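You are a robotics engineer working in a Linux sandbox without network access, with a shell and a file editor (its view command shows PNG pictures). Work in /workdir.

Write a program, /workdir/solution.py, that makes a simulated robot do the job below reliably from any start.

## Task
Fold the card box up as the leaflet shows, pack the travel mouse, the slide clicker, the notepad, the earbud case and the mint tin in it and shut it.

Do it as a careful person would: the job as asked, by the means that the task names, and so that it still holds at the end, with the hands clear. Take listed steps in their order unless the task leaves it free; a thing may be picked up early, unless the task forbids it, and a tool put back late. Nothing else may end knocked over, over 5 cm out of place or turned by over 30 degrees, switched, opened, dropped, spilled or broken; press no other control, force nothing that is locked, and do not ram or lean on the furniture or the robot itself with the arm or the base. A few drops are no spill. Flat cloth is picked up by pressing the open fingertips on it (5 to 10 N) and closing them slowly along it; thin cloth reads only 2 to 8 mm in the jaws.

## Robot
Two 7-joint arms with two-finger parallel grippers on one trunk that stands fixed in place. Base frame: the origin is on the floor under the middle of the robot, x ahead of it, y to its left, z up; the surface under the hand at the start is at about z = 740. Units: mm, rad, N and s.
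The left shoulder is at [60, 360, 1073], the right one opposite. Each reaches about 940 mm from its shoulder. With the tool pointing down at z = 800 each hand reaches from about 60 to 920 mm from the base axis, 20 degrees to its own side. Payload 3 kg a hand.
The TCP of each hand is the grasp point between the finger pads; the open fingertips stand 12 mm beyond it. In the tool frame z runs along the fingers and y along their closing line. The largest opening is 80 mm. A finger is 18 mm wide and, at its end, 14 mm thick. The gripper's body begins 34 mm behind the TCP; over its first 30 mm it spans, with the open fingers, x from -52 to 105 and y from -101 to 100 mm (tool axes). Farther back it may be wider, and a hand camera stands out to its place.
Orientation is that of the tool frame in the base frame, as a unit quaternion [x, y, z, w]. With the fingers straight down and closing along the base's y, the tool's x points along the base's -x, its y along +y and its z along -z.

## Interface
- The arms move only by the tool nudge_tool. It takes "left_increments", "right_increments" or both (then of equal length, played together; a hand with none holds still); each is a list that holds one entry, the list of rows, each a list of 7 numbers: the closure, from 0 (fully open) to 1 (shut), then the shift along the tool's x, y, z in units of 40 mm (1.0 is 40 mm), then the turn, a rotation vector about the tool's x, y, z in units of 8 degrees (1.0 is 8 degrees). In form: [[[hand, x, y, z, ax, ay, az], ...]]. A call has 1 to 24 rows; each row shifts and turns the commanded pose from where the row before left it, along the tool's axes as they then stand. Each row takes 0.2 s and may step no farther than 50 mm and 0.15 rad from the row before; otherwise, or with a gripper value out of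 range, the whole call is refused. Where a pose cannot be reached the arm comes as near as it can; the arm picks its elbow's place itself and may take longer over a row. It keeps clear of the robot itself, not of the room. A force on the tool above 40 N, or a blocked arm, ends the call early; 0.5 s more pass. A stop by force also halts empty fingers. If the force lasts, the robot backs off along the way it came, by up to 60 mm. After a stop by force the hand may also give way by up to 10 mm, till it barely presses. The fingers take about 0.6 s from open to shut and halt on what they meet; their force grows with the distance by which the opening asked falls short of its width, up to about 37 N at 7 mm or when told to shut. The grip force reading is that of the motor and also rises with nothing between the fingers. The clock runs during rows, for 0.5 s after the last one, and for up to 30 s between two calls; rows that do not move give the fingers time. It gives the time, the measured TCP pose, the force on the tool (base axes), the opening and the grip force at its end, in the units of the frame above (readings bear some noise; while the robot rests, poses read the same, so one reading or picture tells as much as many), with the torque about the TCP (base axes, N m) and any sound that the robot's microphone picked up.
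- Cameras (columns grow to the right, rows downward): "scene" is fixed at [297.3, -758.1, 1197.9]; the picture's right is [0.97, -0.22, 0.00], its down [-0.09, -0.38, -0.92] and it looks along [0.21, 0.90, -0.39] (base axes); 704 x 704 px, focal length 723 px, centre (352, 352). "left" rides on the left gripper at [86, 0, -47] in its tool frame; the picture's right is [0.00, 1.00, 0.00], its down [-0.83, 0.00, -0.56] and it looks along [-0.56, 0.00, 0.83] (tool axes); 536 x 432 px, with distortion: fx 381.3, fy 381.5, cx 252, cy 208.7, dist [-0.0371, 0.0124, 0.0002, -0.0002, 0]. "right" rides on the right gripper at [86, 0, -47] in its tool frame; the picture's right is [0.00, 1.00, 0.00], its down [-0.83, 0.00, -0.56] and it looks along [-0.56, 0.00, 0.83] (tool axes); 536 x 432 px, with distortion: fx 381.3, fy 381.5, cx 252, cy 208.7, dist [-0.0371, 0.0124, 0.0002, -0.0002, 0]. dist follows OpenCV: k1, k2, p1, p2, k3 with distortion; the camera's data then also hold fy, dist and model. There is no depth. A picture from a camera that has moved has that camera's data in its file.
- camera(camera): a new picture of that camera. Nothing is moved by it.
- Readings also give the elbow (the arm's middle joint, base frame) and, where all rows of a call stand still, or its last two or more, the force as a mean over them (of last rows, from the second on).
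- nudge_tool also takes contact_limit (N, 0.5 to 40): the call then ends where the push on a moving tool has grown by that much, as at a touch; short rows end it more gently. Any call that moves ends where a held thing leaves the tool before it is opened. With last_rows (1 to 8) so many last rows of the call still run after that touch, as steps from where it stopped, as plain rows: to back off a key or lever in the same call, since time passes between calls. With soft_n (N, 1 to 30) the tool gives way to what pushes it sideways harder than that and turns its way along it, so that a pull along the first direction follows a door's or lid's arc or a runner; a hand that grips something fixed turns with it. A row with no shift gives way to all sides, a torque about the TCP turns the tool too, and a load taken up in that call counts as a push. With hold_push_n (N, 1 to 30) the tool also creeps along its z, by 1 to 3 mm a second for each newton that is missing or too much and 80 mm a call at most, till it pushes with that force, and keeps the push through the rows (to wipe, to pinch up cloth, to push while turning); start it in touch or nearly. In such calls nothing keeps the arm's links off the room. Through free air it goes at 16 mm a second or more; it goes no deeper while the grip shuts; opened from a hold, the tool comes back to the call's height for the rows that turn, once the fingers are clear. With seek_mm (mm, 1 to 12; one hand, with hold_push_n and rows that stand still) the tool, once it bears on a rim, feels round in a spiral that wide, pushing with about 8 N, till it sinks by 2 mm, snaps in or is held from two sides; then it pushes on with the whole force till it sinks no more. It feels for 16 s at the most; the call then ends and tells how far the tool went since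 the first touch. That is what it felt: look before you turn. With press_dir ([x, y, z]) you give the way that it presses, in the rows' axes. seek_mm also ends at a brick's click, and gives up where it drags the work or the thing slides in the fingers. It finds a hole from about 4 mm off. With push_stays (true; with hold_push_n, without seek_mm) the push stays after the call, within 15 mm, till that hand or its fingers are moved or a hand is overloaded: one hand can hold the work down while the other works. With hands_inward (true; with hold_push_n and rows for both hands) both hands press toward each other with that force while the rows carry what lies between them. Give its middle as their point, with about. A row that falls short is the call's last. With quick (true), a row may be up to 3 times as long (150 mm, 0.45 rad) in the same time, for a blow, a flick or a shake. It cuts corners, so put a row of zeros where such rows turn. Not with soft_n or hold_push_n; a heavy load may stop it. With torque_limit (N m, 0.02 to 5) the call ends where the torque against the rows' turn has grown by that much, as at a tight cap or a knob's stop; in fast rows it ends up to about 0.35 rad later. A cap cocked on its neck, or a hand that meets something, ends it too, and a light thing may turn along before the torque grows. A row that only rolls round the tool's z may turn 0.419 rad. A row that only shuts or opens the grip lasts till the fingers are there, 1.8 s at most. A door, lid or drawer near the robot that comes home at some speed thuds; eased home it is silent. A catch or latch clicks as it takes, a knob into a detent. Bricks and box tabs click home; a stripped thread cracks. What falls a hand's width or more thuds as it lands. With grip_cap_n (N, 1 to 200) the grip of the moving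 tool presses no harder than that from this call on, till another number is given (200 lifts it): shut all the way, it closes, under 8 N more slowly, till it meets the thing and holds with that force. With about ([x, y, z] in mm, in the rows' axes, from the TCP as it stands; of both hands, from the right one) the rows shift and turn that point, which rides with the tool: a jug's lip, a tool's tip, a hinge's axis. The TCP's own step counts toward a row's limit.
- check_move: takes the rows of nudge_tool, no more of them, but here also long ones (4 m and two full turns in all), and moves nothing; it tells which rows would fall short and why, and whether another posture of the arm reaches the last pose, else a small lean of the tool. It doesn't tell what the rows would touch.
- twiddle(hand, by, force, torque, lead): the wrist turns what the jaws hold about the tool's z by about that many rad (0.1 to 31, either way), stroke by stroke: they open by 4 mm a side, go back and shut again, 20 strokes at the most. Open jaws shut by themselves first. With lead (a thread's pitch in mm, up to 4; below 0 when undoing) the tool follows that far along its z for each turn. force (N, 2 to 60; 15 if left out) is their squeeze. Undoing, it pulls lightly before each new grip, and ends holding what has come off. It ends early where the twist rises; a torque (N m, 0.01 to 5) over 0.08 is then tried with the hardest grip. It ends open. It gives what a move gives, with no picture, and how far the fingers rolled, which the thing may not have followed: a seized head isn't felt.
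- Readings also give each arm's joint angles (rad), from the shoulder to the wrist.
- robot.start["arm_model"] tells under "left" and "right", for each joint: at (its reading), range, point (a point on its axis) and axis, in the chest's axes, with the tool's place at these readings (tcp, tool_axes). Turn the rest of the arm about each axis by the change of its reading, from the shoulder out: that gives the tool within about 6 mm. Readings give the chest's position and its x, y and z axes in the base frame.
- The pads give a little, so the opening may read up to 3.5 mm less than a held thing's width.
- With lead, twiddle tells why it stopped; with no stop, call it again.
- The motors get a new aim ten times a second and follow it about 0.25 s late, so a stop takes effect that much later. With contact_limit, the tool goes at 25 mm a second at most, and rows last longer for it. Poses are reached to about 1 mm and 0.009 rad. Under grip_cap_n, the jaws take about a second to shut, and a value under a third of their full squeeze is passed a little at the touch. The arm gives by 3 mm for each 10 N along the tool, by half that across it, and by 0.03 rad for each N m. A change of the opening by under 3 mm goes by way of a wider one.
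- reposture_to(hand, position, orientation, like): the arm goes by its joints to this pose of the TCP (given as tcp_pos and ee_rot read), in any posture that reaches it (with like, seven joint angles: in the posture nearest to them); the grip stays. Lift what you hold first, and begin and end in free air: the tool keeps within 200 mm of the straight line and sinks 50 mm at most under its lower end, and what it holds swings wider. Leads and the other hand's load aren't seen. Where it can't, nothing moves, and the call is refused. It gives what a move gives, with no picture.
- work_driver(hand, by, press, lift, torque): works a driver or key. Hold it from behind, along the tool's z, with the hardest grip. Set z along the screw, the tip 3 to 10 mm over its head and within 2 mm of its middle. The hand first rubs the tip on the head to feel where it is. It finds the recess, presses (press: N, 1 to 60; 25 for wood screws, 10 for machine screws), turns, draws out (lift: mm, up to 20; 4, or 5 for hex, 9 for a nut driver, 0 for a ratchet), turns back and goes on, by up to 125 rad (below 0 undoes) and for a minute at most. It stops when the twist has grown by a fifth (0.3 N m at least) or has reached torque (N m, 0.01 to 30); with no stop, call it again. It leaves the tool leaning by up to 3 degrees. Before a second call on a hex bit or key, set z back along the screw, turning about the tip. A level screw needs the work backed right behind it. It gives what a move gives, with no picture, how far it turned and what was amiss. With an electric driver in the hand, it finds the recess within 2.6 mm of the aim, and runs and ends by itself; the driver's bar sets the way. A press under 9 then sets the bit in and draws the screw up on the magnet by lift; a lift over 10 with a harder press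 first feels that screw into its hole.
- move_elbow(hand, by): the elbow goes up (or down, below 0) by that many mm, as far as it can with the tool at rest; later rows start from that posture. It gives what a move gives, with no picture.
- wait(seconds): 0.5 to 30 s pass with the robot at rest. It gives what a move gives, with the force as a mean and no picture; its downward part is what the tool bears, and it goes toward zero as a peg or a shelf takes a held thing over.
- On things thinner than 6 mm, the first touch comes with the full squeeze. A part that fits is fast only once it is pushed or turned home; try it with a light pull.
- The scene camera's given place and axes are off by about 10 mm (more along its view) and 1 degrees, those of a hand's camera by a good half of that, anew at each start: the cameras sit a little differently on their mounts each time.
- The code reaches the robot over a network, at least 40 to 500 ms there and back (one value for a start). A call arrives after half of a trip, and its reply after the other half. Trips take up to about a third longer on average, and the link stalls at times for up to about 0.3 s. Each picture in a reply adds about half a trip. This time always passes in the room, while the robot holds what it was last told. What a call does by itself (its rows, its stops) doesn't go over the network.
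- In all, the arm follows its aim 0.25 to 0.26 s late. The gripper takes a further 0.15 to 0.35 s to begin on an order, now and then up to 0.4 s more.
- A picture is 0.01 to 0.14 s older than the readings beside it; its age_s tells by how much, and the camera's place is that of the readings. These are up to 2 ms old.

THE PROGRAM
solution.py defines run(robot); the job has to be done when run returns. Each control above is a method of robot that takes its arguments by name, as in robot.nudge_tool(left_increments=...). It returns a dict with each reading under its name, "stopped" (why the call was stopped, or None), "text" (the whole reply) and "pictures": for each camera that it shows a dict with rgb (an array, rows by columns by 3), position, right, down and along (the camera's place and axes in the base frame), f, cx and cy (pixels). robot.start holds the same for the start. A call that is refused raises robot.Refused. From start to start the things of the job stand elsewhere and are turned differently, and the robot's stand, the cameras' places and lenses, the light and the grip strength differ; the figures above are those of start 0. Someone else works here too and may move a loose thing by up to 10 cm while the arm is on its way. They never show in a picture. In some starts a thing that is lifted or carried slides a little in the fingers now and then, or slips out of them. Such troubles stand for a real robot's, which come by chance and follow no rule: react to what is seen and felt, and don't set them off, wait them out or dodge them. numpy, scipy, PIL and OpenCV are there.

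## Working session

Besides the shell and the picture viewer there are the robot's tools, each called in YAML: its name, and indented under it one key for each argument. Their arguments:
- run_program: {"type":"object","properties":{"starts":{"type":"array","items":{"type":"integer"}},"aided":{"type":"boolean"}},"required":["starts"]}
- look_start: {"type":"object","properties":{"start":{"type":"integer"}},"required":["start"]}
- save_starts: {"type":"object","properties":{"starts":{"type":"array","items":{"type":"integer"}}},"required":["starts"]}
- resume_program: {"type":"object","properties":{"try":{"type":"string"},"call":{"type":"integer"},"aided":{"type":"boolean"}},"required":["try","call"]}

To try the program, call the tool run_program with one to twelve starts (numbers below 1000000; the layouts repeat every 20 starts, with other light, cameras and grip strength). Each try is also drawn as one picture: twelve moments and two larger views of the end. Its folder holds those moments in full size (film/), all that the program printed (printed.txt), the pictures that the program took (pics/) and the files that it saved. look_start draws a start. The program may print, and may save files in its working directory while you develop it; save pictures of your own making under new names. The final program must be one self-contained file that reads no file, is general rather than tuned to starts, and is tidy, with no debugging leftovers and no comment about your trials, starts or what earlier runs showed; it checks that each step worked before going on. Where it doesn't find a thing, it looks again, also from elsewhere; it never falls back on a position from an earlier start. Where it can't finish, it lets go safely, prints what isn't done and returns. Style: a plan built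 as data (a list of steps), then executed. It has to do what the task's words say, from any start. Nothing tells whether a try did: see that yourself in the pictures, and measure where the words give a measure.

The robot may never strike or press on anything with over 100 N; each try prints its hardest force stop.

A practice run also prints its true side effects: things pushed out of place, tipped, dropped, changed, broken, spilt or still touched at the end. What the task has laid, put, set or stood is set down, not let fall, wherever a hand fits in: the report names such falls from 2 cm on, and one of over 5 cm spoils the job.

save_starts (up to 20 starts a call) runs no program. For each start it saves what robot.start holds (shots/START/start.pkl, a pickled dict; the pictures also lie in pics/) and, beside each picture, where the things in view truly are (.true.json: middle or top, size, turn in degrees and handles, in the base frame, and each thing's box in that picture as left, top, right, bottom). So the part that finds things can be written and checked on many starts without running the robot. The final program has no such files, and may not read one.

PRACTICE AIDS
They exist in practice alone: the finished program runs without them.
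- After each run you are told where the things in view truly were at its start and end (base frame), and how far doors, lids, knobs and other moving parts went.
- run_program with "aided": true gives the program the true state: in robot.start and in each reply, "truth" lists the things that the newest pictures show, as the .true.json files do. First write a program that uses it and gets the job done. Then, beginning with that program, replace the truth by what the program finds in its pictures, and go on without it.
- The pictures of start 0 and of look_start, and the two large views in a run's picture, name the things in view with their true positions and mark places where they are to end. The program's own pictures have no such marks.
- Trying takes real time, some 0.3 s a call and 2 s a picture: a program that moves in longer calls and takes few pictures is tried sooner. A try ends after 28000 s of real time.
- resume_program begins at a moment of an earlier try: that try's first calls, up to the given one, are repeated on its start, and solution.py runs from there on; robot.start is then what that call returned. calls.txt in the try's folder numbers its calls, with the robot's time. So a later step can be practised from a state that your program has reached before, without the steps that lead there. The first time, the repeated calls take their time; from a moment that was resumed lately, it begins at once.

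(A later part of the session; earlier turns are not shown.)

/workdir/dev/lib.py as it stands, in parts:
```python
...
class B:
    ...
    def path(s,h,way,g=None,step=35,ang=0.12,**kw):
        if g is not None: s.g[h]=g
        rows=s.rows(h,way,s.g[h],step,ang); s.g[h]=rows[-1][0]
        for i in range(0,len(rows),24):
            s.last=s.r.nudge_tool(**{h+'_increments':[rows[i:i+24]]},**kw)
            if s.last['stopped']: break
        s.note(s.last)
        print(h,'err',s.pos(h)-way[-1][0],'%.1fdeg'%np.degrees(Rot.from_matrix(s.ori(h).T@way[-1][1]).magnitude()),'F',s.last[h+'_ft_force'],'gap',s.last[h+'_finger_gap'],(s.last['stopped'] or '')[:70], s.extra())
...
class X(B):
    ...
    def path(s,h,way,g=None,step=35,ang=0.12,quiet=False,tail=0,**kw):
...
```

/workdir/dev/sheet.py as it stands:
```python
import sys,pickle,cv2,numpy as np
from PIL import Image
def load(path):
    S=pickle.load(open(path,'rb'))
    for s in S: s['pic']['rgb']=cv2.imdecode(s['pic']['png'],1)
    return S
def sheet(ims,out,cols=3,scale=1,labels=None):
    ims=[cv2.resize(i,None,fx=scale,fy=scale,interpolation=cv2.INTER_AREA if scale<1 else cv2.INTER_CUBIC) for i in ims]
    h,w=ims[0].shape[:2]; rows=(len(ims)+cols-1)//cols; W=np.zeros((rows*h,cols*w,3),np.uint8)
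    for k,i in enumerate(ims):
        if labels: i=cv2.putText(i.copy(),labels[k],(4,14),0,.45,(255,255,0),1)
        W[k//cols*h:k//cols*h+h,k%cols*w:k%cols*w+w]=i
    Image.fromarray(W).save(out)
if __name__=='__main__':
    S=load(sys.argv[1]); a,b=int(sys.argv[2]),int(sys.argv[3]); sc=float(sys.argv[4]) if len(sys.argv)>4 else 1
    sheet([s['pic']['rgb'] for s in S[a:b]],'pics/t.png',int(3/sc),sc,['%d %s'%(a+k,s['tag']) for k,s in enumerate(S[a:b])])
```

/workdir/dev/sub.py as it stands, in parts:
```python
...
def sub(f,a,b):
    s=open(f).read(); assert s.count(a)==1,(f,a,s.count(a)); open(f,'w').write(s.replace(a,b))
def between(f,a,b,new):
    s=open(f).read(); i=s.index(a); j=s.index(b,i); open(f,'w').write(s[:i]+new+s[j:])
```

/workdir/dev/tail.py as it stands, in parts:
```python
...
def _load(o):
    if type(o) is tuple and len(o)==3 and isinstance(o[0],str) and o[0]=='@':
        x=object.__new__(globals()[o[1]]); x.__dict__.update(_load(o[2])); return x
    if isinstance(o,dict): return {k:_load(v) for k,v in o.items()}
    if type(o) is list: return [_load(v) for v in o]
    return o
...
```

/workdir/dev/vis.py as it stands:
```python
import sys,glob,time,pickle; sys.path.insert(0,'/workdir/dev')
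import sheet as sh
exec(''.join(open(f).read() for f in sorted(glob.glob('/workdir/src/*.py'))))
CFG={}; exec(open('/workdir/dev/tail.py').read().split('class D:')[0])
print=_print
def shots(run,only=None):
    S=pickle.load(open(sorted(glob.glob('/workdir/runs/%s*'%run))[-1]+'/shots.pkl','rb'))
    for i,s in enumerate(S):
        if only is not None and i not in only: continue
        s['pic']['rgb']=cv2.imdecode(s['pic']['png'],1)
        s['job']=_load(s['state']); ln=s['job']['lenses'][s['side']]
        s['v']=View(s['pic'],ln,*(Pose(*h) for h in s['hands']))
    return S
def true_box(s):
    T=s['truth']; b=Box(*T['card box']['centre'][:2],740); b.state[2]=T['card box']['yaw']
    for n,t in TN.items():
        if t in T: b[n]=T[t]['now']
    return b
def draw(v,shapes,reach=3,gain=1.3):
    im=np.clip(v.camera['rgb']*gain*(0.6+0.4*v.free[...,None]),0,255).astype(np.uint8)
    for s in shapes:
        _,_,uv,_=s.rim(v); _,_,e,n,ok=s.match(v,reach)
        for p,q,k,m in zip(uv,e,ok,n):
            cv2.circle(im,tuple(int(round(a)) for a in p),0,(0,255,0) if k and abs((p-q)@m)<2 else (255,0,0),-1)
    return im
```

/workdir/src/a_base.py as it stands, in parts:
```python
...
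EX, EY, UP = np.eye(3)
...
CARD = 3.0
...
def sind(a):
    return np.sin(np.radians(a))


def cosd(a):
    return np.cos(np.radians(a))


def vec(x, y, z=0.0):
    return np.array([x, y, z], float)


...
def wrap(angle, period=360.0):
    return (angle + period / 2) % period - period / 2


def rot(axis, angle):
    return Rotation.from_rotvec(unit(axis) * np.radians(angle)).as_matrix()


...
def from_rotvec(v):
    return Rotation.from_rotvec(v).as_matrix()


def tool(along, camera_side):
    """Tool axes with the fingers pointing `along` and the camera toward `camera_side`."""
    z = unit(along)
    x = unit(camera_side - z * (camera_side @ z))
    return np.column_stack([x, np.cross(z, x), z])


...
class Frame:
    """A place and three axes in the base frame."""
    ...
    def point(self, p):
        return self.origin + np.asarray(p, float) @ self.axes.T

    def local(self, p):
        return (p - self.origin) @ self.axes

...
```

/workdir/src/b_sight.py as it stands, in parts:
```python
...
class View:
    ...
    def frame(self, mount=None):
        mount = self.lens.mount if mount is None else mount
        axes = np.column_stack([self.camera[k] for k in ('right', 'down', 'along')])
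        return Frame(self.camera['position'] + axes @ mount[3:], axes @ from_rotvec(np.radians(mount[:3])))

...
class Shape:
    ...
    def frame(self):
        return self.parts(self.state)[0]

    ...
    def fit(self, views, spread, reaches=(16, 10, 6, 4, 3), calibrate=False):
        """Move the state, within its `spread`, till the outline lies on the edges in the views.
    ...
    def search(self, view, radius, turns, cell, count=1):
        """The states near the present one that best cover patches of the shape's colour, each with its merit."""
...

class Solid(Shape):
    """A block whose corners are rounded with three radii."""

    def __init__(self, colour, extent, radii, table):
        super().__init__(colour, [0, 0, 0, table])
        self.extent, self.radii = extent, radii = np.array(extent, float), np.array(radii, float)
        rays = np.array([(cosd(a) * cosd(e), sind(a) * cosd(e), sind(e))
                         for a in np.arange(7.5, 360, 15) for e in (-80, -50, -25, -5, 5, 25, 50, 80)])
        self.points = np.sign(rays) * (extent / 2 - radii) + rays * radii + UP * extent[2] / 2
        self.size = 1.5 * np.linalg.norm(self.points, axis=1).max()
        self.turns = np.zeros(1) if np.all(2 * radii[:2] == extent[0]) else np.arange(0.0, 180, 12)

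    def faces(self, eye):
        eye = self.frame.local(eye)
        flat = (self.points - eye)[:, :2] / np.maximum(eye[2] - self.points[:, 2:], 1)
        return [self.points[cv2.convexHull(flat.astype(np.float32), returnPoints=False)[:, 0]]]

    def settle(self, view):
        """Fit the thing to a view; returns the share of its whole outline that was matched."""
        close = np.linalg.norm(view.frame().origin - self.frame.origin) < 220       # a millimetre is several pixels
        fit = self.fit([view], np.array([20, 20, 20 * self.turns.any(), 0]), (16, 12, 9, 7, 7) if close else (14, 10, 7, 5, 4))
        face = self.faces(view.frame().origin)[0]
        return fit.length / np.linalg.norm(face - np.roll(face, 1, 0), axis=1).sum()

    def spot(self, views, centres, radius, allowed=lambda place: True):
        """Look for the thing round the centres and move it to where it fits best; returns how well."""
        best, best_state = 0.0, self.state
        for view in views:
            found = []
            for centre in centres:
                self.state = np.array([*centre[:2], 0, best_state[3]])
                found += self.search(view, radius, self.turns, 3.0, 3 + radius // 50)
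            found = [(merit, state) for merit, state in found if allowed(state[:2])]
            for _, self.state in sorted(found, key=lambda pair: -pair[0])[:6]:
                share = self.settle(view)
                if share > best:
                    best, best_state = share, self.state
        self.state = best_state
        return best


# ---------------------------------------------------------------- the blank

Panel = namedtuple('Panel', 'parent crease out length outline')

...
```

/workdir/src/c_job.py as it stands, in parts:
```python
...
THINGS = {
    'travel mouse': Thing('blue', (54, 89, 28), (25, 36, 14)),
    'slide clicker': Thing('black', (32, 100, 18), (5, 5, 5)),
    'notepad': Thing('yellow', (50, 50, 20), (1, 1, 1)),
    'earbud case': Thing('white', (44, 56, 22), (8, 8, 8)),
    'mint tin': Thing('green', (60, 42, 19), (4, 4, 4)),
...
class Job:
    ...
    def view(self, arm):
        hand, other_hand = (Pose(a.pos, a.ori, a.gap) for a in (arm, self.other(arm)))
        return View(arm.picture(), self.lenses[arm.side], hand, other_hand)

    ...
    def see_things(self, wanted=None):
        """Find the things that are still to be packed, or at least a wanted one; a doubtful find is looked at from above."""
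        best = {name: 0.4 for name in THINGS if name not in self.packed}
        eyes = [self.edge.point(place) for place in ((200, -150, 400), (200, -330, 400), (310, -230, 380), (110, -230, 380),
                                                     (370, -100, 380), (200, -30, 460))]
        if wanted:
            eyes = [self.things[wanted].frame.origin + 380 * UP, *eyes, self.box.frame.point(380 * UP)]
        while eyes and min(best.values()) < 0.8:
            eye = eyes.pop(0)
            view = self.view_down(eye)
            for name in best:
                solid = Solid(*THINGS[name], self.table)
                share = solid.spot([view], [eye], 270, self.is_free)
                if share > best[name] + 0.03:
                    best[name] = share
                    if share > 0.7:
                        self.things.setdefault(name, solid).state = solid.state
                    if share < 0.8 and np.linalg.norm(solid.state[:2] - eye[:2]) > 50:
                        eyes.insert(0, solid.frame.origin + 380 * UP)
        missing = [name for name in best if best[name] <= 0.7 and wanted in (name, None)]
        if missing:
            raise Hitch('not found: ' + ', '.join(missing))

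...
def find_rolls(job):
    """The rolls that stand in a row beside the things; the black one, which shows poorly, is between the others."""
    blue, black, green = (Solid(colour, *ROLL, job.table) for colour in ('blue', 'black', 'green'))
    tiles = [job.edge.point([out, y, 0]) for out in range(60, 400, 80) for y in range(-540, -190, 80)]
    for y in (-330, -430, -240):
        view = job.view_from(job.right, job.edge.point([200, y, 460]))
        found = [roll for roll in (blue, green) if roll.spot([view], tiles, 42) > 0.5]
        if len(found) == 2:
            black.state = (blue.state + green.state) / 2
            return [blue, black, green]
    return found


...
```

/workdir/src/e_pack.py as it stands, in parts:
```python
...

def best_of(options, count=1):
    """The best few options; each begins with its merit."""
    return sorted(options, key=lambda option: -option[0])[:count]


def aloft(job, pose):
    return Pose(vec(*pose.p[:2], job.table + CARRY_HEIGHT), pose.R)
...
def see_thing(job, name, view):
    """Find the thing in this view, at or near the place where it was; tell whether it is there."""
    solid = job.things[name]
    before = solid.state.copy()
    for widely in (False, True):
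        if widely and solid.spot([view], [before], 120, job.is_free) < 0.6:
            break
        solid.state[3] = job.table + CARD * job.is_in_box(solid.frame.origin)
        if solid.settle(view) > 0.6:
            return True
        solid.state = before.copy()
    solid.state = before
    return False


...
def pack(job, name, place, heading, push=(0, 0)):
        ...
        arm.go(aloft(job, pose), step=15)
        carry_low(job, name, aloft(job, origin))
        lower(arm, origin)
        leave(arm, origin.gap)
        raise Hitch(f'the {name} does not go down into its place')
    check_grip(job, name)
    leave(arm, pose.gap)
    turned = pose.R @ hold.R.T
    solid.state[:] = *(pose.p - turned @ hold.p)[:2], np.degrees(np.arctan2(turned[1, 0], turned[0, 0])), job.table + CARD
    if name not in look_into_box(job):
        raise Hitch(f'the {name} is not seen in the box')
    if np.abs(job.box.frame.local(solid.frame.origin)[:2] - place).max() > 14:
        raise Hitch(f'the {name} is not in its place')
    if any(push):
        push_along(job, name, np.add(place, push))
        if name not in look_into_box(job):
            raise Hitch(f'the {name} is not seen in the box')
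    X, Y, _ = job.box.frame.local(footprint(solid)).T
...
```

View /workdir/pics/v46.png

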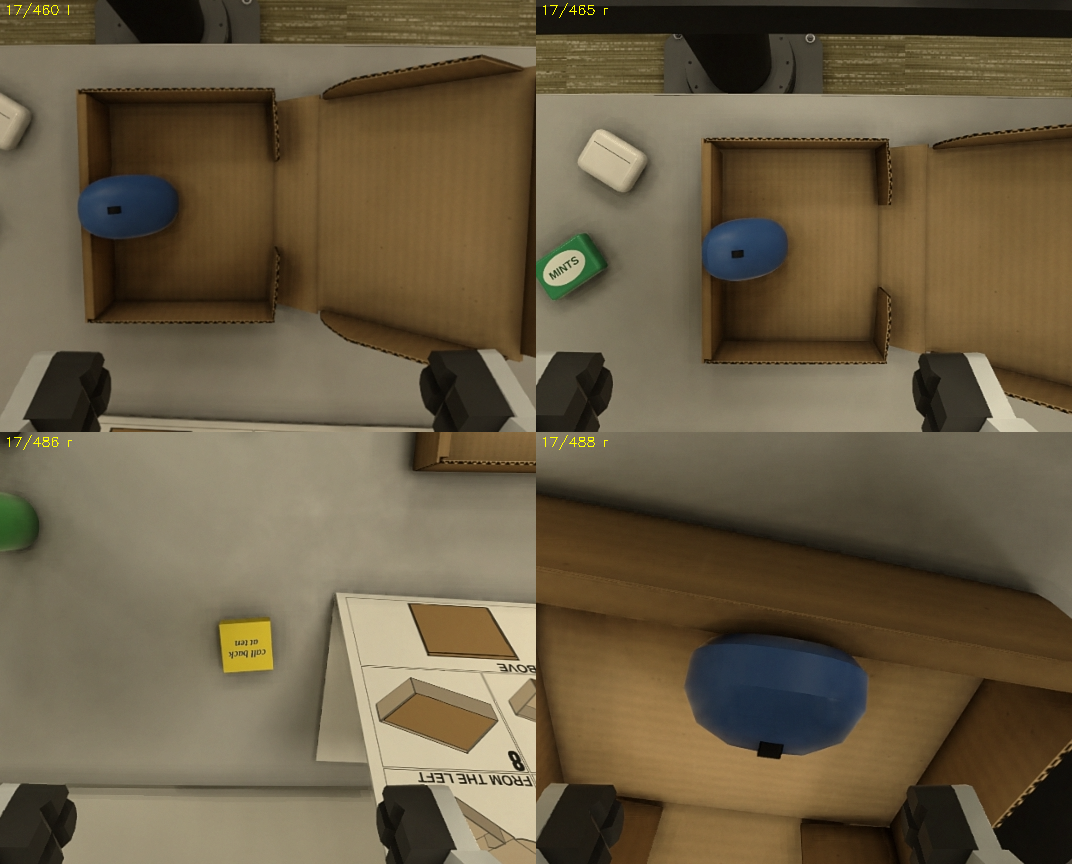

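```bash
cd /workdir && cat dev/sub.py; grep -c "thing#.*FAILED" runs/07*/dev.txt runs/08*/dev.txt | grep -v ":0"; grep -l "left the tool" runs/0[78]*/dev.txt | while read f; do grep -h "left the tool" $f | grep -E "pick_up|carry_low|lower" | sed "s|^|$(dirname $f | xargs basename) |" | cut -c1-70; done
```

```text
A,B,C,Dd,E,F=['/workdir/src/'+n for n in ('a_base.py','b_sight.py','c_job.py','d_fold.py','e_pack.py','f_plan.py')]
def sub(f,a,b):
    s=open(f).read(); assert s.count(a)==1,(f,a,s.count(a)); open(f,'w').write(s.replace(a,b))
def between(f,a,b,new):
    s=open(f).read(); i=s.index(a); j=s.index(b,i); open(f,'w').write(s[:i]+new+s[j:])
runs/080_start25/dev.txt:1
runs/080_start29/dev.txt:8
runs/080_start31/dev.txt:1
runs/080_start42/dev.txt:2
runs/081_start36/dev.txt:1
runs/082_start46/dev.txt:36
070_start2    ! 438 pick_up:1458 row 5 (right hand): the held thing le
074_start0    ! 511 pick_up:1493 row 5 (right hand): the held thing le
080_start26    ! 509 pick_up:1495 row 5 (right hand): the held thing l
080_start33    ! 394 pick_up:1495 row 5 (right hand): the held thing l
080_start36    ! 431 pick_up:1495 row 5 (right hand): the held thing l
080_start42    ! 466 carry_low:1528 row 11 (right hand): the held thin
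081_start23    ! 480 pick_up:1521 row 5 (right hand): the held thing l
081_start24    ! 469 carry_low:1554 row 15 (right hand): the held thin
081_start27    ! 425 carry_low:1554 row 12 (right hand): the held thin
081_start27    ! 467 pick_up:1521 row 5 (right hand): the held thing l
081_start36    ! 546 carry_low:1554 row 2 (right hand): the held thing
082_start46    ! 451 carry_low:1554 row 20 (right hand): the held thin
082_start47    ! 498 carry_low:1554 row 10 (right hand): the held thin
082_start72    ! 572 pick_up:1521 row 5 (right hand): the held thing l
```

```bash
cd /workdir && cat src/d_fold.py
```

```text
# ---------------------------------------------------------------- moving the box

def fingertips(job, arm, Y, height):
    """The pose with both open fingertips at that height over the box's middle line."""
    return job.box.frame.pose(vec(0, Y, height + TIP), downward(-90 * arm.sign), OPEN)


@contextmanager
def held_down(job, arm, first_pose, Y, height=CARD, force=11):
    """Take an arm to its first pose, while the other holds the box down with its open fingertips."""
    holder = job.other(arm)
    for hand in (job.left, job.right):
        hand.travel(first_pose if hand is arm else fingertips(job, holder, Y, height + 25), LOW)
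    pin(job, holder, Y, height, force)
    yield
    holder.shift(UP * 45)


def pin(job, arm, Y, height=CARD, force=24):
    """Bring the open fingertips down on the card."""
    arm.go(fingertips(job, arm, Y, height + 3))
    arm.go(fingertips(job, arm, Y, height - 5.5), step=2.5, rest=2)
    arm.press(force, 10)
    if arm.force[2] < 4:
        raise Hitch('the fingertips have not met the card')


def carry(job, station, *arms):
    """Move the box along the table with the hands that hold it."""
    grasps = {arm: job.box.frame.local_pose(arm.aim) for arm in arms}
    start, ways = job.box.state[:3].copy(), {arm: [] for arm in arms}
    for share in (0.05, 0.2, 0.5, 0.8, 0.95, 1):
        job.box.state[:3] = start + (station - start) * share
        for arm, grasp in grasps.items():
            ways[arm].append(job.box.frame.pose(*grasp))
    job.rig.play(ways, step=12, turn=3, rest=1)


def tip(job, arm, axis, pivot, *angles):
    """Tip the box, which this hand holds level, about a line; returns the frame of the tipped box."""
    grasp = job.box.frame.local_pose(arm.aim)
    frames = [job.box.frame.tipped(axis, pivot, angle) for angle in angles]
    arm.go(*(frame.pose(*grasp) for frame in frames), step=15, turn=4, rest=1)
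    return frames[-1]


def hold_wall(job, arm, name):
    """Pinch a standing wall from above."""
    place, heading, height = {'near side': ((-96.5, -55), 90, 41), 'far side': ((96.5, 25), -90, 41),
                              'front wall': ((0, -78.5), 0, 38)}[name]
    pose = job.box.frame.pose(vec(*place, height), downward(heading), 40)
    arm.travel(pose._replace(p=pose.p + UP * 45))
    arm.go(pose, step=15)
    arm.grip(0, grip_cap_n=20 if name == 'front wall' else 200)
    if not 1.2 < arm.gap < 13:
        raise Hitch(f'the {name} is not between the fingers')


def let_go(arm, gap=40.0):
    arm.grip(gap, grip_cap_n=200)
    arm.shift(-arm.aim.R[:, 2] * 45)


def bring(job, station, wall):
    """Move the box to a station, unless it is there, with the right hand on one of its walls."""
    if abs(job.box.state[0] - station[0]) > 12 or not job.is_at(station, 20):
        job.park(job.left)
        hold_wall(job, job.right, wall)
        carry(job, station, job.right)
        let_go(job.right)
        job.see_box()


def slide_blank(job):
    """Draw the flat blank square to the table's edge, till its near side overhangs it; it lags behind the fingertips."""
    spots = {job.left: 215, job.right: -110}

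    def on_card(arm, height):
        return job.box.frame.pose(vec(0, spots[arm], height + EDGE_TIP), downward(-90 * arm.sign) @ rot(EY, DRAG_LEAN), 0)

    for _ in range(8):
        job.see_box()
        if job.is_at(job.station(112, 200), 4):
            return
        for arm in spots:
            arm.travel(on_card(arm, 25))
        job.rig.play({arm: [on_card(arm, 10)] for arm in spots})
        job.rig.play({arm: [on_card(arm, 0)] for arm in spots}, step=2.5, rest=3)
        for arm in spots:
            arm.press(16, 8)
        if job.blank_views:
            gauge_table(job, np.mean([arm.pos[2] for arm in spots]) - EDGE_TIP - CARD + 0.3)
        x, y, yaw = job.box.state[:3]
        aside = job.station(112, 214)
        with suppress(Hitch):
            if y < aside[1] and not job.is_at(aside, 15):
                carry(job, vec(x - 8, aside[1], yaw), *spots)
                carry(job, aside, *spots)
            carry(job, job.station(112, 200), *spots)
        job.rig.play({arm: [Pose(arm.aim.p + UP * 40, arm.aim.R)] for arm in spots})
    raise Hitch('the blank does not follow the fingertips')


def gauge_table(job, height):
    """Take the table's height as felt, and fit the cameras' mounts again."""
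    job.table = height
    for shape in (job.box, *job.things.values(), *job.rolls):
        shape.state[3] = height
    job.edge.origin[2] = job.leaflet.origin[2] = height
    blank = Box(0, 0, height)
    blank.state[:3] = job.blank_place
    blank.fit(job.blank_views, np.r_[20, 20, 5, 0, np.zeros(len(FOLD))], (6, 4, 3), calibrate=True)
    job.blank_views = []


# ---------------------------------------------------------------- flaps

HANDLES = {                     # where a flap's crease is worked, and the side to which the camera is turned
    'near side': (vec(-96.5, -60), -EY), 'far side': (vec(96.5, 10), EY),
    'front wall': (vec(0, -81.5), -EX), 'inner wall': (vec(15, -137.4), -EX),
    'near wing': (vec(-92.5, 215), EY), 'far wing': (vec(92.5, 215), EY), 'lid flap': (vec(0, 283), -EX),
}


class Crease:
    """Poses at a flap, by their place out from its crease and up, and by the hand's lean toward the box."""

    def __init__(self, frame, name):
        self.frame, self.name = frame, name
        self.hinge, self.camera_side = HANDLES[name]
        self.out, self.length = PANELS[name].out, PANELS[name].length

    def at(self, out, up, lean, gap=None):
        R = rot(np.cross(self.out, UP), lean) @ tool(-UP, self.camera_side)
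        return self.frame.pose(self.hinge + self.out * out + UP * up, R, gap)

    def on(self, radius, angle, push=0):
        """The jaws round the flap, that far from the crease, with the flap at that angle."""
        return self.at(radius * cosd(angle), CARD / 2 + radius * sind(angle) - push, angle - 90)

    def ledge(self, out, up, lean, gap):
        """The top of the outer finger's pad at this place."""
        return self.at(out - cosd(lean) * gap / 2 + 6 * sind(lean), up - sind(lean) * gap / 2 - 6 * cosd(lean), lean, gap)

    def hook(self, arm, low, high, lean, gap):
        """Bring the top of the outer pad under the flap's edge, and lift it."""
        beside, under = self.length + 14, self.length - 9
        arm.travel(self.ledge(beside, low + 60, lean * (self.name != 'near wing'), gap), LOW)
        arm.go(self.ledge(beside, low, lean, gap), step=15)
        arm.go(self.ledge(under, low, lean, gap), self.ledge(under, high, lean, gap), step=8)

    def clasp(self, arm):
        arm.grip(0, grip_cap_n=200)
        if not 1.2 < arm.gap < 6:
            raise Hitch(f'the {self.name} is not between the fingers')

    def seat(self, arm):
        """Lower the held flap till its crease bears on the table; returns the height of the TCP over the crease."""
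        if not arm.shift(-UP * 45, step=5, contact_limit=7):
            raise Hitch(f'the {self.name} has not come down on the table')
        return self.frame.local(arm.pos)[2] - CARD / 2


def stand_flap(job, arm, name, lean, station=None):
    """Set down the flap that the hand holds, turn it upright, take the box to a station, and let go."""
    crease = Crease(job.box.frame, name)
    radius = crease.seat(arm) / cosd(lean)
    offset = (crease.frame.local(arm.pos) - crease.hinge) @ crease.out + radius * sind(lean)
    job.box.state[:2] += (crease.frame.axes @ crease.out)[:2] * offset
    crease.frame = job.box.frame
    arm.go(*(crease.on(radius, angle, 3) for angle in np.linspace(90 + lean, 94, 4)), rest=6)
    arm.go(crease.on(radius, 90, -1))
    if station is not None:
        carry(job, station, arm)
    let_go(arm, 50)
    job.box[name] = 50
    job.box.state[:2] -= (job.box.frame.axes @ crease.out)[:2] * 10


def lift_near_side(job):
    """Take the near side by its edge, where it overhangs the table, and stand it up."""
    slide_blank(job)
    job.park(job.left)
    crease = Crease(job.box.frame, 'near side')
    crease.hook(job.right, -2.5, 36, -17, OPEN)
    crease.clasp(job.right)
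    stand_flap(job, job.right, 'near side', -17, job.station(108, 200, 400) - EX * 10)


def lift_far_side(job):
    """Tip the box over the table's edge by its near side, so that the left hand gets under the far side."""
    job.park(job.left)
    hold_wall(job, job.right, 'near side')
    carry(job, job.station(62, 200), job.right)
    tip(job, job.right, EY, vec(-62, 0), -4, -8, -11.5)
    crease = Crease(job.box.frame, 'far side')
    crease.hook(job.left, 26, 36, -17, 60)
    job.right.grip(70)
    crease.clasp(job.left)
    job.right.go(Pose(job.right.aim.p + vec(0, -60, 50), job.box.frame.axes @ downward(90)))
    job.park(job.right)
    stand_flap(job, job.left, 'far side', -17, job.station(118, 200))


def make_room(job, name):
    """Swing the left elbow aside before the hand goes to the near wing, if that is close to the shoulder."""
    if name == 'near wing' and job.box.state[0] < 510:
        job.left.reposture(job.left.aim, swung=True)


def set_square(job, name, side, held_at):
    """Push a raised flap past its place with the shut fingertips, till it stands square by itself."""
    arm, panel = getattr(job, side), PANELS[name]
    hinge, radius = panel.crease + EY * 40 * arm.sign * (panel.parent == 'floor'), panel.length - 12

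    def corner(out, up):
        return job.box.frame.pose(hinge + panel.out * (out + 14) + UP * (up + TIP), downward(-90 * arm.sign), 0)

    def against(angle):
        return corner(radius * cosd(angle) + CARD / 2 * sind(angle), CARD / 2 * (1 - cosd(angle)) + radius * sind(angle))

    top = 160 + 4 * min(job.hitches, 2)
    outside = panel.length * max(cosd(job.box[name]), 0) + 11
    make_room(job, name)
    with held_down(job, arm, corner(outside, 75), *held_at):
        arm.go(corner(outside, 28), step=15)
        arm.go(*map(against, np.linspace(100, top, 8)), step=8)
        job.rig.wait(6)
        arm.go(*map(against, np.linspace(top, 100, 6)[1:]), corner(14, 38), corner(14, 80), step=12)
    job.box[name] = 87


def turn_ear(job, name, side, held_at):
    """Pinch an ear and turn it inward past its place, so that it stays there."""
    arm, (sx, sy) = getattr(job, side), np.sign(PANELS[name].crease[:2])
    bring(job, job.station(116, 200, 432 if arm is job.left and sx < 0 else 398), 'near side')

    def held(angle, flip, gap=None, height=38):
        along = vec(-sx * sind(angle), sy * cosd(angle))
        return job.box.frame.pose(vec(sx * 97.5, sy * 79.8, height) + along * 43, tool(-UP, along * flip), gap)

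    flip = min((1, -1), key=lambda flip: abs(arm.twist(held(75, flip))))
    start = job.box[name]
    with held_down(job, arm, held(start, flip, 40, 80), *held_at):
        arm.go(held(start, flip), step=15)
        arm.grip(0, grip_cap_n=200)
        if not 1.2 < arm.gap < 6:
            raise Hitch(f'the {name} is not between the fingers')
        arm.go(*(held(angle, flip) for angle in np.linspace(start, 151, 21)[1:]))
        job.rig.wait(3)
        arm.go(*(held(angle, flip) for angle in np.linspace(151, 88, 9)[1:]), rest=1)
        let_go(arm, 30)
    job.box[name] = 85


# ---------------------------------------------------------------- the front

def inner_crease(wall, inner):
    """Where the inner wall's crease is, out from the front crease and up, with both walls at these angles."""
    top = (wall + inner) / 2
    return np.array([49.9 * cosd(wall) + 6 * cosd(top), CARD / 2 + 49.9 * sind(wall) + 6 * sind(top)])


def lift_front(job):
    """Tip the box by its far side, take the inner wall by its edge and raise the front with it."""
    left, right = job.left, job.right
    job.park(left)
    job.see_things()
    job.park(right)
    hold_wall(job, left, 'far side')
    carry(job, job.station(141, 285), left)
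    crease = Crease(tip(job, left, EY, vec(-130, 0), -6, -12, -17), 'inner wall')
    crease.hook(right, -10, 6, -25, 74)
    left.grip(60)
    crease.clasp(right)
    left.shift(UP * 45)
    job.park(left)
    crease.frame = job.box.frame
    right.go(crease.at(0, 50, 0), step=8, turn=4, rest=1)
    radius = crease.seat(right) - 3
    carry(job, job.station(122, 155), right)
    job.box['wall top'], job.box['inner wall'] = 22, 66
    left.travel(fingertips(job, left, 262, 30))
    pin(job, left, 262)
    crease = Crease(job.box.frame, 'front wall')
    crease.hinge = crease.hinge + EX * crease.frame.local(right.pos)[0]

    def held(wall, inner, push=0):
        out, up = inner_crease(wall, inner) + radius * np.array([cosd(inner), sind(inner)])
        return crease.at(out, up - push, inner - 90)

    right.go(*(held(wall, 90 + max(wall - 20, 0) / 2, 2) for wall in (10, 20, 30, 40, 50, 60, 70, 80, 88, 96)), rest=14)
    right.go(*(held(*angles) for angles in ((80, 120), (70, 112), (60, 104), (52, 96))), rest=1)
    let_go(right, 30)
    left.shift(UP * 45)
    job.box['front wall'], job.box['wall top'], job.box['inner wall'] = 50, 11, 33


def roll_front(job):
    """Roll the inner wall over the front ears and down into the box, and press its tabs home."""
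    left, right = job.left, job.right
    left.travel(fingertips(job, left, 240, 30))
    pin(job, left, 240)
    crease = Crease(job.box.frame, 'front wall')

    def rolling(wall, inner, lean, gap=None, off=0, lift=0):
        """The inner fingertip on the inner wall's back; with no gap given, the outer one at the front wall."""
        off += CARD / 2 + max(0, 14 * sind(180 + lean - inner))
        reach = 24 if job.hitches and inner < 160 else 32          # a wall that is bent already hangs lower
        touch = inner_crease(wall, inner) + np.array([[cosd(inner), sind(inner)], [sind(inner), -cosd(inner)]]) @ (reach, off)
        gap = gap or (2.5 - touch[0]) / cosd(lean)
        out, up = touch + np.array([[cosd(lean), -sind(lean)], [sind(lean), cosd(lean)]]) @ (gap / 2, TIP)
        return crease.at(out, up + lift, lean, gap)

    right.travel(rolling(50, 95, -10, 62, 14, 45), LOW)
    right.go(rolling(50, 95, -10, 62, 14), step=15)
    right.go(*(rolling(*angles, 62) for angles in ((50, 102, -10), (61, 115, -15), (72, 135, -20), (82, 155, -25), (85, 168, -25))),
             step=10, rest=1)
    for inner, lean in ((180, -25), (200, -22), (220, -15), (238, -8), (254, 0)):
        right.go(rolling(90, inner, lean), step=5, rest=2)
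    right.go(rolling(90, 270, 0)._replace(gap=0), step=5, rest=3)
    for _ in range(4):
        if right.gap > 11:
            job.rig.wait(2)
    if not 6 < right.gap < 12:
        raise Hitch('the inner wall has not turned down')
    right.grip(0, rest=1, grip_cap_n=10)
    job.rig.sounds.clear()
    for _ in range(12):                         # the creases give way slowly under a steady push
        clicked = any('click' in sound for sound in job.rig.sounds)
        right.press(35, 34)
        job.rig.wait(6)
        if clicked:
            break
    right.shift(UP * 8, step=4)
    right.grip(36, grip_cap_n=200)
    right.shift(UP * 70)
    left.shift(UP * 45)
    for name in ('front wall', 'wall top', 'inner wall', 'near side', 'far side', 'near front ear', 'far front ear'):
        job.box[name] = 90


# ---------------------------------------------------------------- the lid

def pitch(job, station, angle):
    """Take the box to a station by its front wall and tip its lid up; returns the hand's level pose."""
    job.park(job.left)
    hold_wall(job, job.right, 'front wall')
    carry(job, station, job.right)
    level = job.right.aim
    tip(job, job.right, EX, vec(0, -83), angle / 2, angle)
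    return level


def lift_lid_flap(job, name):
    """Tip the lid up, take one of its wings or its flap by the edge, and stand it up."""
    station = job.station(110, 145) if name == 'far wing' else job.station(126, 145, 437 if name == 'lid flap' else 525)
    corners = station * (1, 1, 0) + np.array([(98, -83, 0), (95, 280, 0)]) @ job.edge.axes.T
    station[0] -= max(job.leaflet.local(corners)[:, 0].max() + 12, 0)
    level = pitch(job, station, 8 if name == 'lid flap' else 11)
    make_room(job, name)
    crease = Crease(job.box.frame, name)
    crease.hook(job.left, 25, 34, -20, OPEN)
    job.right.go(level, turn=4, rest=1)
    job.right.grip(70, grip_cap_n=200)
    crease.clasp(job.left)
    job.right.shift(UP * 45)
    stand_flap(job, job.left, name, -20)


def slanted(job, Y, height, tilt):
    """The open fingertips at this place, pointing toward +Y by `tilt`, with the camera on top."""
    along = vec(0, sind(tilt), -cosd(tilt))
    return job.box.frame.pose(vec(0, Y, height) - TIP * along, tool(along, np.sign(tilt) * EY), OPEN)


def behind_lid(job, wall, lid, distance, tilt=60):
    """The open fingertips on the lid's outside, that far from its crease, with the back wall and the lid at these angles."""
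    along, inward = vec(0, cosd(wall + lid), sind(wall + lid)), vec(0, -sind(wall + lid), cosd(wall + lid))
    touch = vec(0, 81.3 + 49.2 * cosd(wall), CARD / 2 + 49.2 * sind(wall)) + along * distance - inward * CARD / 2
    upper = vec(0, -cosd(tilt), sind(tilt))
    _, Y, height = touch - FINGER * np.tanh(8 * inward @ upper) * upper
    return slanted(job, Y, height, -tilt)


def lift_back(job):
    """Get under the lid and raise it with the back wall, so that both stay half up."""
    left, right = job.left, job.right
    level = pitch(job, job.station(max(112, 400 - job.edge.origin[0]), 145), 13)
    left.travel(slanted(job, 345, 100, -60))
    left.go(*(slanted(job, *place, -60) for place in ((345, 33), (262, 33), (262, 48))), step=15)
    right.go(level, turn=4, rest=1)
    left.go(*(behind_lid(job, 0.86 * a, 0.14 * a, np.interp(a, (25, 60), (140, 128))) for a in range(25, 106, 10)), step=20, rest=1)
    job.rig.wait(10)
    left.go(*(behind_lid(job, a, 0, 128) for a in (85, 70, 55, 40, 32)), step=20, rest=1)
    left.shift(job.box.frame.axes @ vec(0, 70))
    let_go(right, 36)
    job.box['back wall'] = 40


def on_lid(job, slope, roll, push, distance=3):
    """One fingertip, or with no roll both, on the lid near its crease; the lid is `slope` short of level."""
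    along, inward = vec(0, -cosd(slope), sind(slope)), vec(0, -sind(slope), -cosd(slope))
    place = vec(0, 81.3, 50.7 - push) + along * (distance + 47 * sind(roll)) - inward * (TIP + CARD / 2)
    return job.box.frame.pose(place, tool(inward, rot(inward, roll) @ along), OPEN)


def on_flap(job, slope, angle, distance):
    """The upper edge of the fingertips on the lid's flap, that far from its crease, with the flap at that angle."""
    crease, steep = vec(0, 81.3 - 152.5 * cosd(slope), 50.7 + 152.5 * sind(slope)), angle - slope
    touch = crease - distance * vec(0, cosd(steep), sind(steep)) + CARD / 2 * vec(0, -sind(steep), cosd(steep))
    _, Y, height = touch - FINGER * vec(0, cosd(55), sind(55))
    return slanted(job, Y, height, 55)


def swing_lid(job):
    """Swing the lid over till the back wall stands upright; the right hand keeps the box from sliding."""
    left, right = job.left, job.right
    left.travel(slanted(job, 350, 90, -60))
    right.travel(slanted(job, -120, 36, 55), LOW)
    right.go(slanted(job, -88.5, 36, 55), step=10)
    if job.box['lid'] < 25:
        left.go(behind_lid(job, job.box['back wall'] - 10, 0, 135), step=20)
        left.go(*(behind_lid(job, 0.86 * a, 0.14 * a, np.interp(a, (60, 100), (135, 100))) for a in (45, 60, 75, 90, 100)), step=20, rest=2)
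        left.go(*(behind_lid(job, 90, lid, 110 - lid, 50) for lid in (20, 30, 40)), step=15, rest=2)
        left.go(on_lid(job, 45, 0, 0, 65), on_lid(job, 42, 20, 0, 35), step=10)
    else:                                       # its crease is bent already and would give first: push at the crease
        left.go(slanted(job, 190, 42, -60), step=20)
        left.go(*(slanted(job, 84 + 49.2 * cosd(wall), 6 + 49.2 * sind(wall), -60) for wall in (45, 60, 75, 90)), step=10, rest=2)
        left.go(on_lid(job, 45, 0, 0), on_lid(job, 42, 20, 0), step=10)
    left.go(on_lid(job, 38, 40, 0), step=10, rest=2)
    left.go(on_lid(job, 30, 40, 3), on_lid(job, 24, 40, 9), step=4, rest=2)


def shut_lid(job):
    """Swing the lid over, tuck its flap in behind the front wall and press it down."""
    left, right = job.left, job.right
    job.see_box('back wall')
    swing_lid(job)
    right.go(slanted(job, -135, 40, 55), slanted(job, -135, 120, 55), on_flap(job, 22, 0, 42), step=20)
    for slope, angle, distance in ((22, 20, 40), (22, 40, 36), (22, 60, 33), (22, 80, 32), (21, 95, 32), (21, 104, 31), (18, 105, 26), (15, 105, 20), (12.5, 104, 15)):
        job.rig.play({left: [on_lid(job, slope + 2, 40, 9)], right: [on_flap(job, slope, angle, distance)]}, step=6, rest=2)
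    right.shift(job.box.frame.axes @ vec(0, -30), step=8, rest=2)
    right.shift(job.box.frame.axes @ vec(0, -50, 30))
    for slope in (11, 7, 4):
        left.go(on_lid(job, slope, 40, 9), step=5, rest=3)
    job.rig.wait(3)
    left.shift(UP * 16, step=4)
    left.shift(UP * 100, step=20)
    for name in FOLD:
        job.box[name] = 90


def press_shut(job):
    """Press the lid's front edge down, and then the front wall, so that its tabs sit fully in their slots."""
    arm = job.right
    job.park(job.left)
    arm.travel(fingertips(job, arm, -52, 85))
    arm.go(fingertips(job, arm, -52, 53.5 - 2 * job.hitches), step=4, rest=3, contact_limit=15)
    arm.shift(UP * 12, step=4)
    pin(job, arm, -82, 52.5)
    for _ in range(2):
        arm.press(34, 12)
        job.rig.wait(5)
    arm.shift(UP * 16, step=4)
    arm.shift(UP * 60)
    job.rig.wait(10)
    for name in FOLD:
        job.box[name] = 90
```

```bash
cd /workdir && cp -r src dev/src_082 && python3 - <<'EOF'
exec(open('/workdir/dev/sub.py').read())
between(B,'class Solid(Shape):','\n\n# ---------------------------------------------------------------- the blank','''class Solid(Shape):
    """A block whose corners are rounded with three radii. Its state ends with its tilt about its width and its length."""

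    def __init__(self, colour, extent, radii, table):
        super().__init__(colour, [0, 0, 0, table, 0, 0])
        self.extent, self.radii = extent, radii = np.array(extent, float), np.array(radii, float)
        rays = np.array([(cosd(a) * cosd(e), sind(a) * cosd(e), sind(e))
                         for a in np.arange(7.5, 360, 15) for e in (-80, -50, -25, -5, 5, 25, 50, 80)])
        self.points = np.sign(rays) * (extent / 2 - radii) + rays * radii + UP * extent[2] / 2
        self.size = 1.5 * np.linalg.norm(self.points, axis=1).max()
        self.turns = np.zeros(1) if np.all(2 * radii[:2] == extent[0]) else np.arange(0.0, 180, 12)

    @property
    def tilt(self):
        """How far it is from lying flat, either side up."""
        return abs(wrap(np.linalg.norm(self.state[4:]), 180))

    def parts(self, state):
        axes = rot(UP, state[2]) @ from_rotvec(np.radians(vec(*state[4:])))
        x, y, _ = state[:3] - axes[:, 2] * self.extent[2] / 2
        return [Frame(vec(x, y, state[3] - (self.points @ axes[2]).min()), axes)]

    def faces(self, eye):
        eye = self.frame.local(eye)
        rays = (self.points - eye) @ tool(-eye, EX + EY)
        flat = rays[:, :2] / np.maximum(rays[:, 2:], 1)
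        return [self.points[cv2.convexHull(flat.astype(np.float32), returnPoints=False)[:, 0]]]

    def share(self, fit, views):
        """How much of its whole outline a fit to these views has matched."""
        faces = [self.faces(view.frame().origin)[0] for view in views]
        return fit.length / sum(np.linalg.norm(face - np.roll(face, 1, 0), axis=1).sum() for face in faces)

    def settle(self, view):
        """Fit the thing, as it lies flat, to a view; returns how well."""
        close = np.linalg.norm(view.frame().origin - self.frame.origin) < 220       # a millimetre is several pixels
        spread = np.array([20, 20, 20 * self.turns.any(), 0, 0, 0])
        return self.share(self.fit([view], spread, (16, 12, 9, 7, 7) if close else (14, 10, 7, 5, 4)), [view])

    def spot(self, view, centres, radius, allowed=lambda place: True):
        """Look for the thing, lying flat, round the centres and move it to where it fits best; returns how well."""
        before, found, fits = self.state, [], []
        for centre in centres:
            self.state = np.array([*centre[:2], 0, before[3], 0, 0])
            found += self.search(view, radius, self.turns, 3.0, 3 + radius // 50)
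        for _, self.state in best_of([(merit, state) for merit, state in found if allowed(state[:2])], 6):
            fits.append((self.settle(view), self.state))
        share, self.state = best_of([(0.0, before), *fits])[0]
        return share

    def spot_tumbled(self, views, radius, allowed):
        """Look for the thing round its place, at any tilt, and move it to where it fits all the views best; returns how well."""
        before, fits = self.state, []
        spread = np.array([20, 20, 20, 8, 20, 20])
        for tilt in ((0, 0), (35, 0), (-35, 0), (0, 35), (0, -35), (65, 0), (-65, 0), (0, 65), (0, -65), (90, 0), (0, 90)):
            self.state = np.r_[before[:4], tilt]
            found = self.search(views[0], radius, self.turns, 3.0, 4)
            for _, self.state in [(merit, state) for merit, state in found if allowed(state[:2])][:2]:
                fits.append((self.share(self.fit(views, spread, (18, 14, 10, 7, 5, 4, 3)), views), self.state))
        share, self.state = best_of([(0.0, before), *fits])[0]
        return share
''')
sub(E,'''def best_of(options, count=1):
    """The best few options; each begins with its merit."""
    return sorted(options, key=lambda option: -option[0])[:count]


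''','')
sub(A,'''def rot(axis, angle):''','''def best_of(options, count=1):
    """The best few options; each begins with its merit."""
    return sorted(options, key=lambda option: -option[0])[:count]


def rot(axis, angle):''')
sub(C,'solid.spot([view], [eye], 270','solid.spot(view, [eye], 270')
sub(C,'roll.spot([view], tiles, 42)','roll.spot(view, tiles, 42)')
sub(E,'solid.spot([view], [before], 120','solid.spot(view, [before], 120')
sub(E,"turned[0, 0])), job.table + CARD\n","turned[0, 0])), job.table + CARD, 0, 0\n")
s=open('dev/tail.py').read()
s=s.replace("x.__dict__.update(_load(o[2])); return x","x.__dict__.update(_load(o[2]))\n        if isinstance(x,Solid) and len(x.state)==4: x.state=np.r_[x.state,0,0]\n        return x")
open('dev/tail.py','w').write(s)
EOF
cat > /tmp/v46.py <<'EOF'
import sys; sys.path.insert(0,'dev')
from vis import *
np.set_printoptions(precision=1,suppress=True,linewidth=200)
k=list(range(51,60))
S=shots('082_start46',k)
for i in k: print(i,S[i]['tag'],S[i]['v'].frame().origin,S[i]['v'].frame().axes[:,2])
for idx in ((52,53,54),(52,51,53)):
    s=Solid(*THINGS['travel mouse'],740); s.state[:2]=370,120; s.state[3]=741.5
    t=time.time(); sh_=s.spot_tumbled([S[i]['v'] for i in idx],120,lambda p:True); print(idx,sh_,s.state,s.tilt,s.frame.point(s.extent*(0,0,.5)),time.time()-t)
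sh.sheet([draw(S[i]['v'],[s]) for i in idx],'pics/v46.png',3,0.8)
EOF
python3 /tmp/v46.py
```

```text
51 17/460 l [ 375.3  195.  1106.6] [ 0.1  0.  -1. ]
52 17/465 r [ 358.3  127.5 1120. ] [ 0.  0. -1.]
53 17/468 r [ 273.4  190.5 1120.3] [ 0.  0. -1.]
54 17/471 r [ 383.5  102.3 1120.1] [ 0.1  0.  -1. ]
55 17/474 r [ 275.4  261.9 1120.1] [ 0.  0. -1.]
56 17/477 r [ 417.2  -85.6 1120.8] [-0. -0. -1.]
57 17/480 r [ 414.1   79.  1120.5] [ 0.1  0.  -1. ]
58 17/483 r [ 447.3 -144.1 1140.5] [-0.  0. -1.]
59 17/486 r [ 554.   -93.5 1120.6] [ 0.3  0.  -1. ]
(52, 53, 54) 0.957700596291009 [399.6  91.7   7.3 747.6 -36.9  -3.1] 36.987303245388915 [399.6  91.7 777.1] 0.6577572822570801
(52, 51, 53) 0.9764444947188741 [399.6  91.8   7.  746.8 -37.2  -3.3] 37.312006358913976 [399.6  91.8 776.4] 0.591834545135498
```

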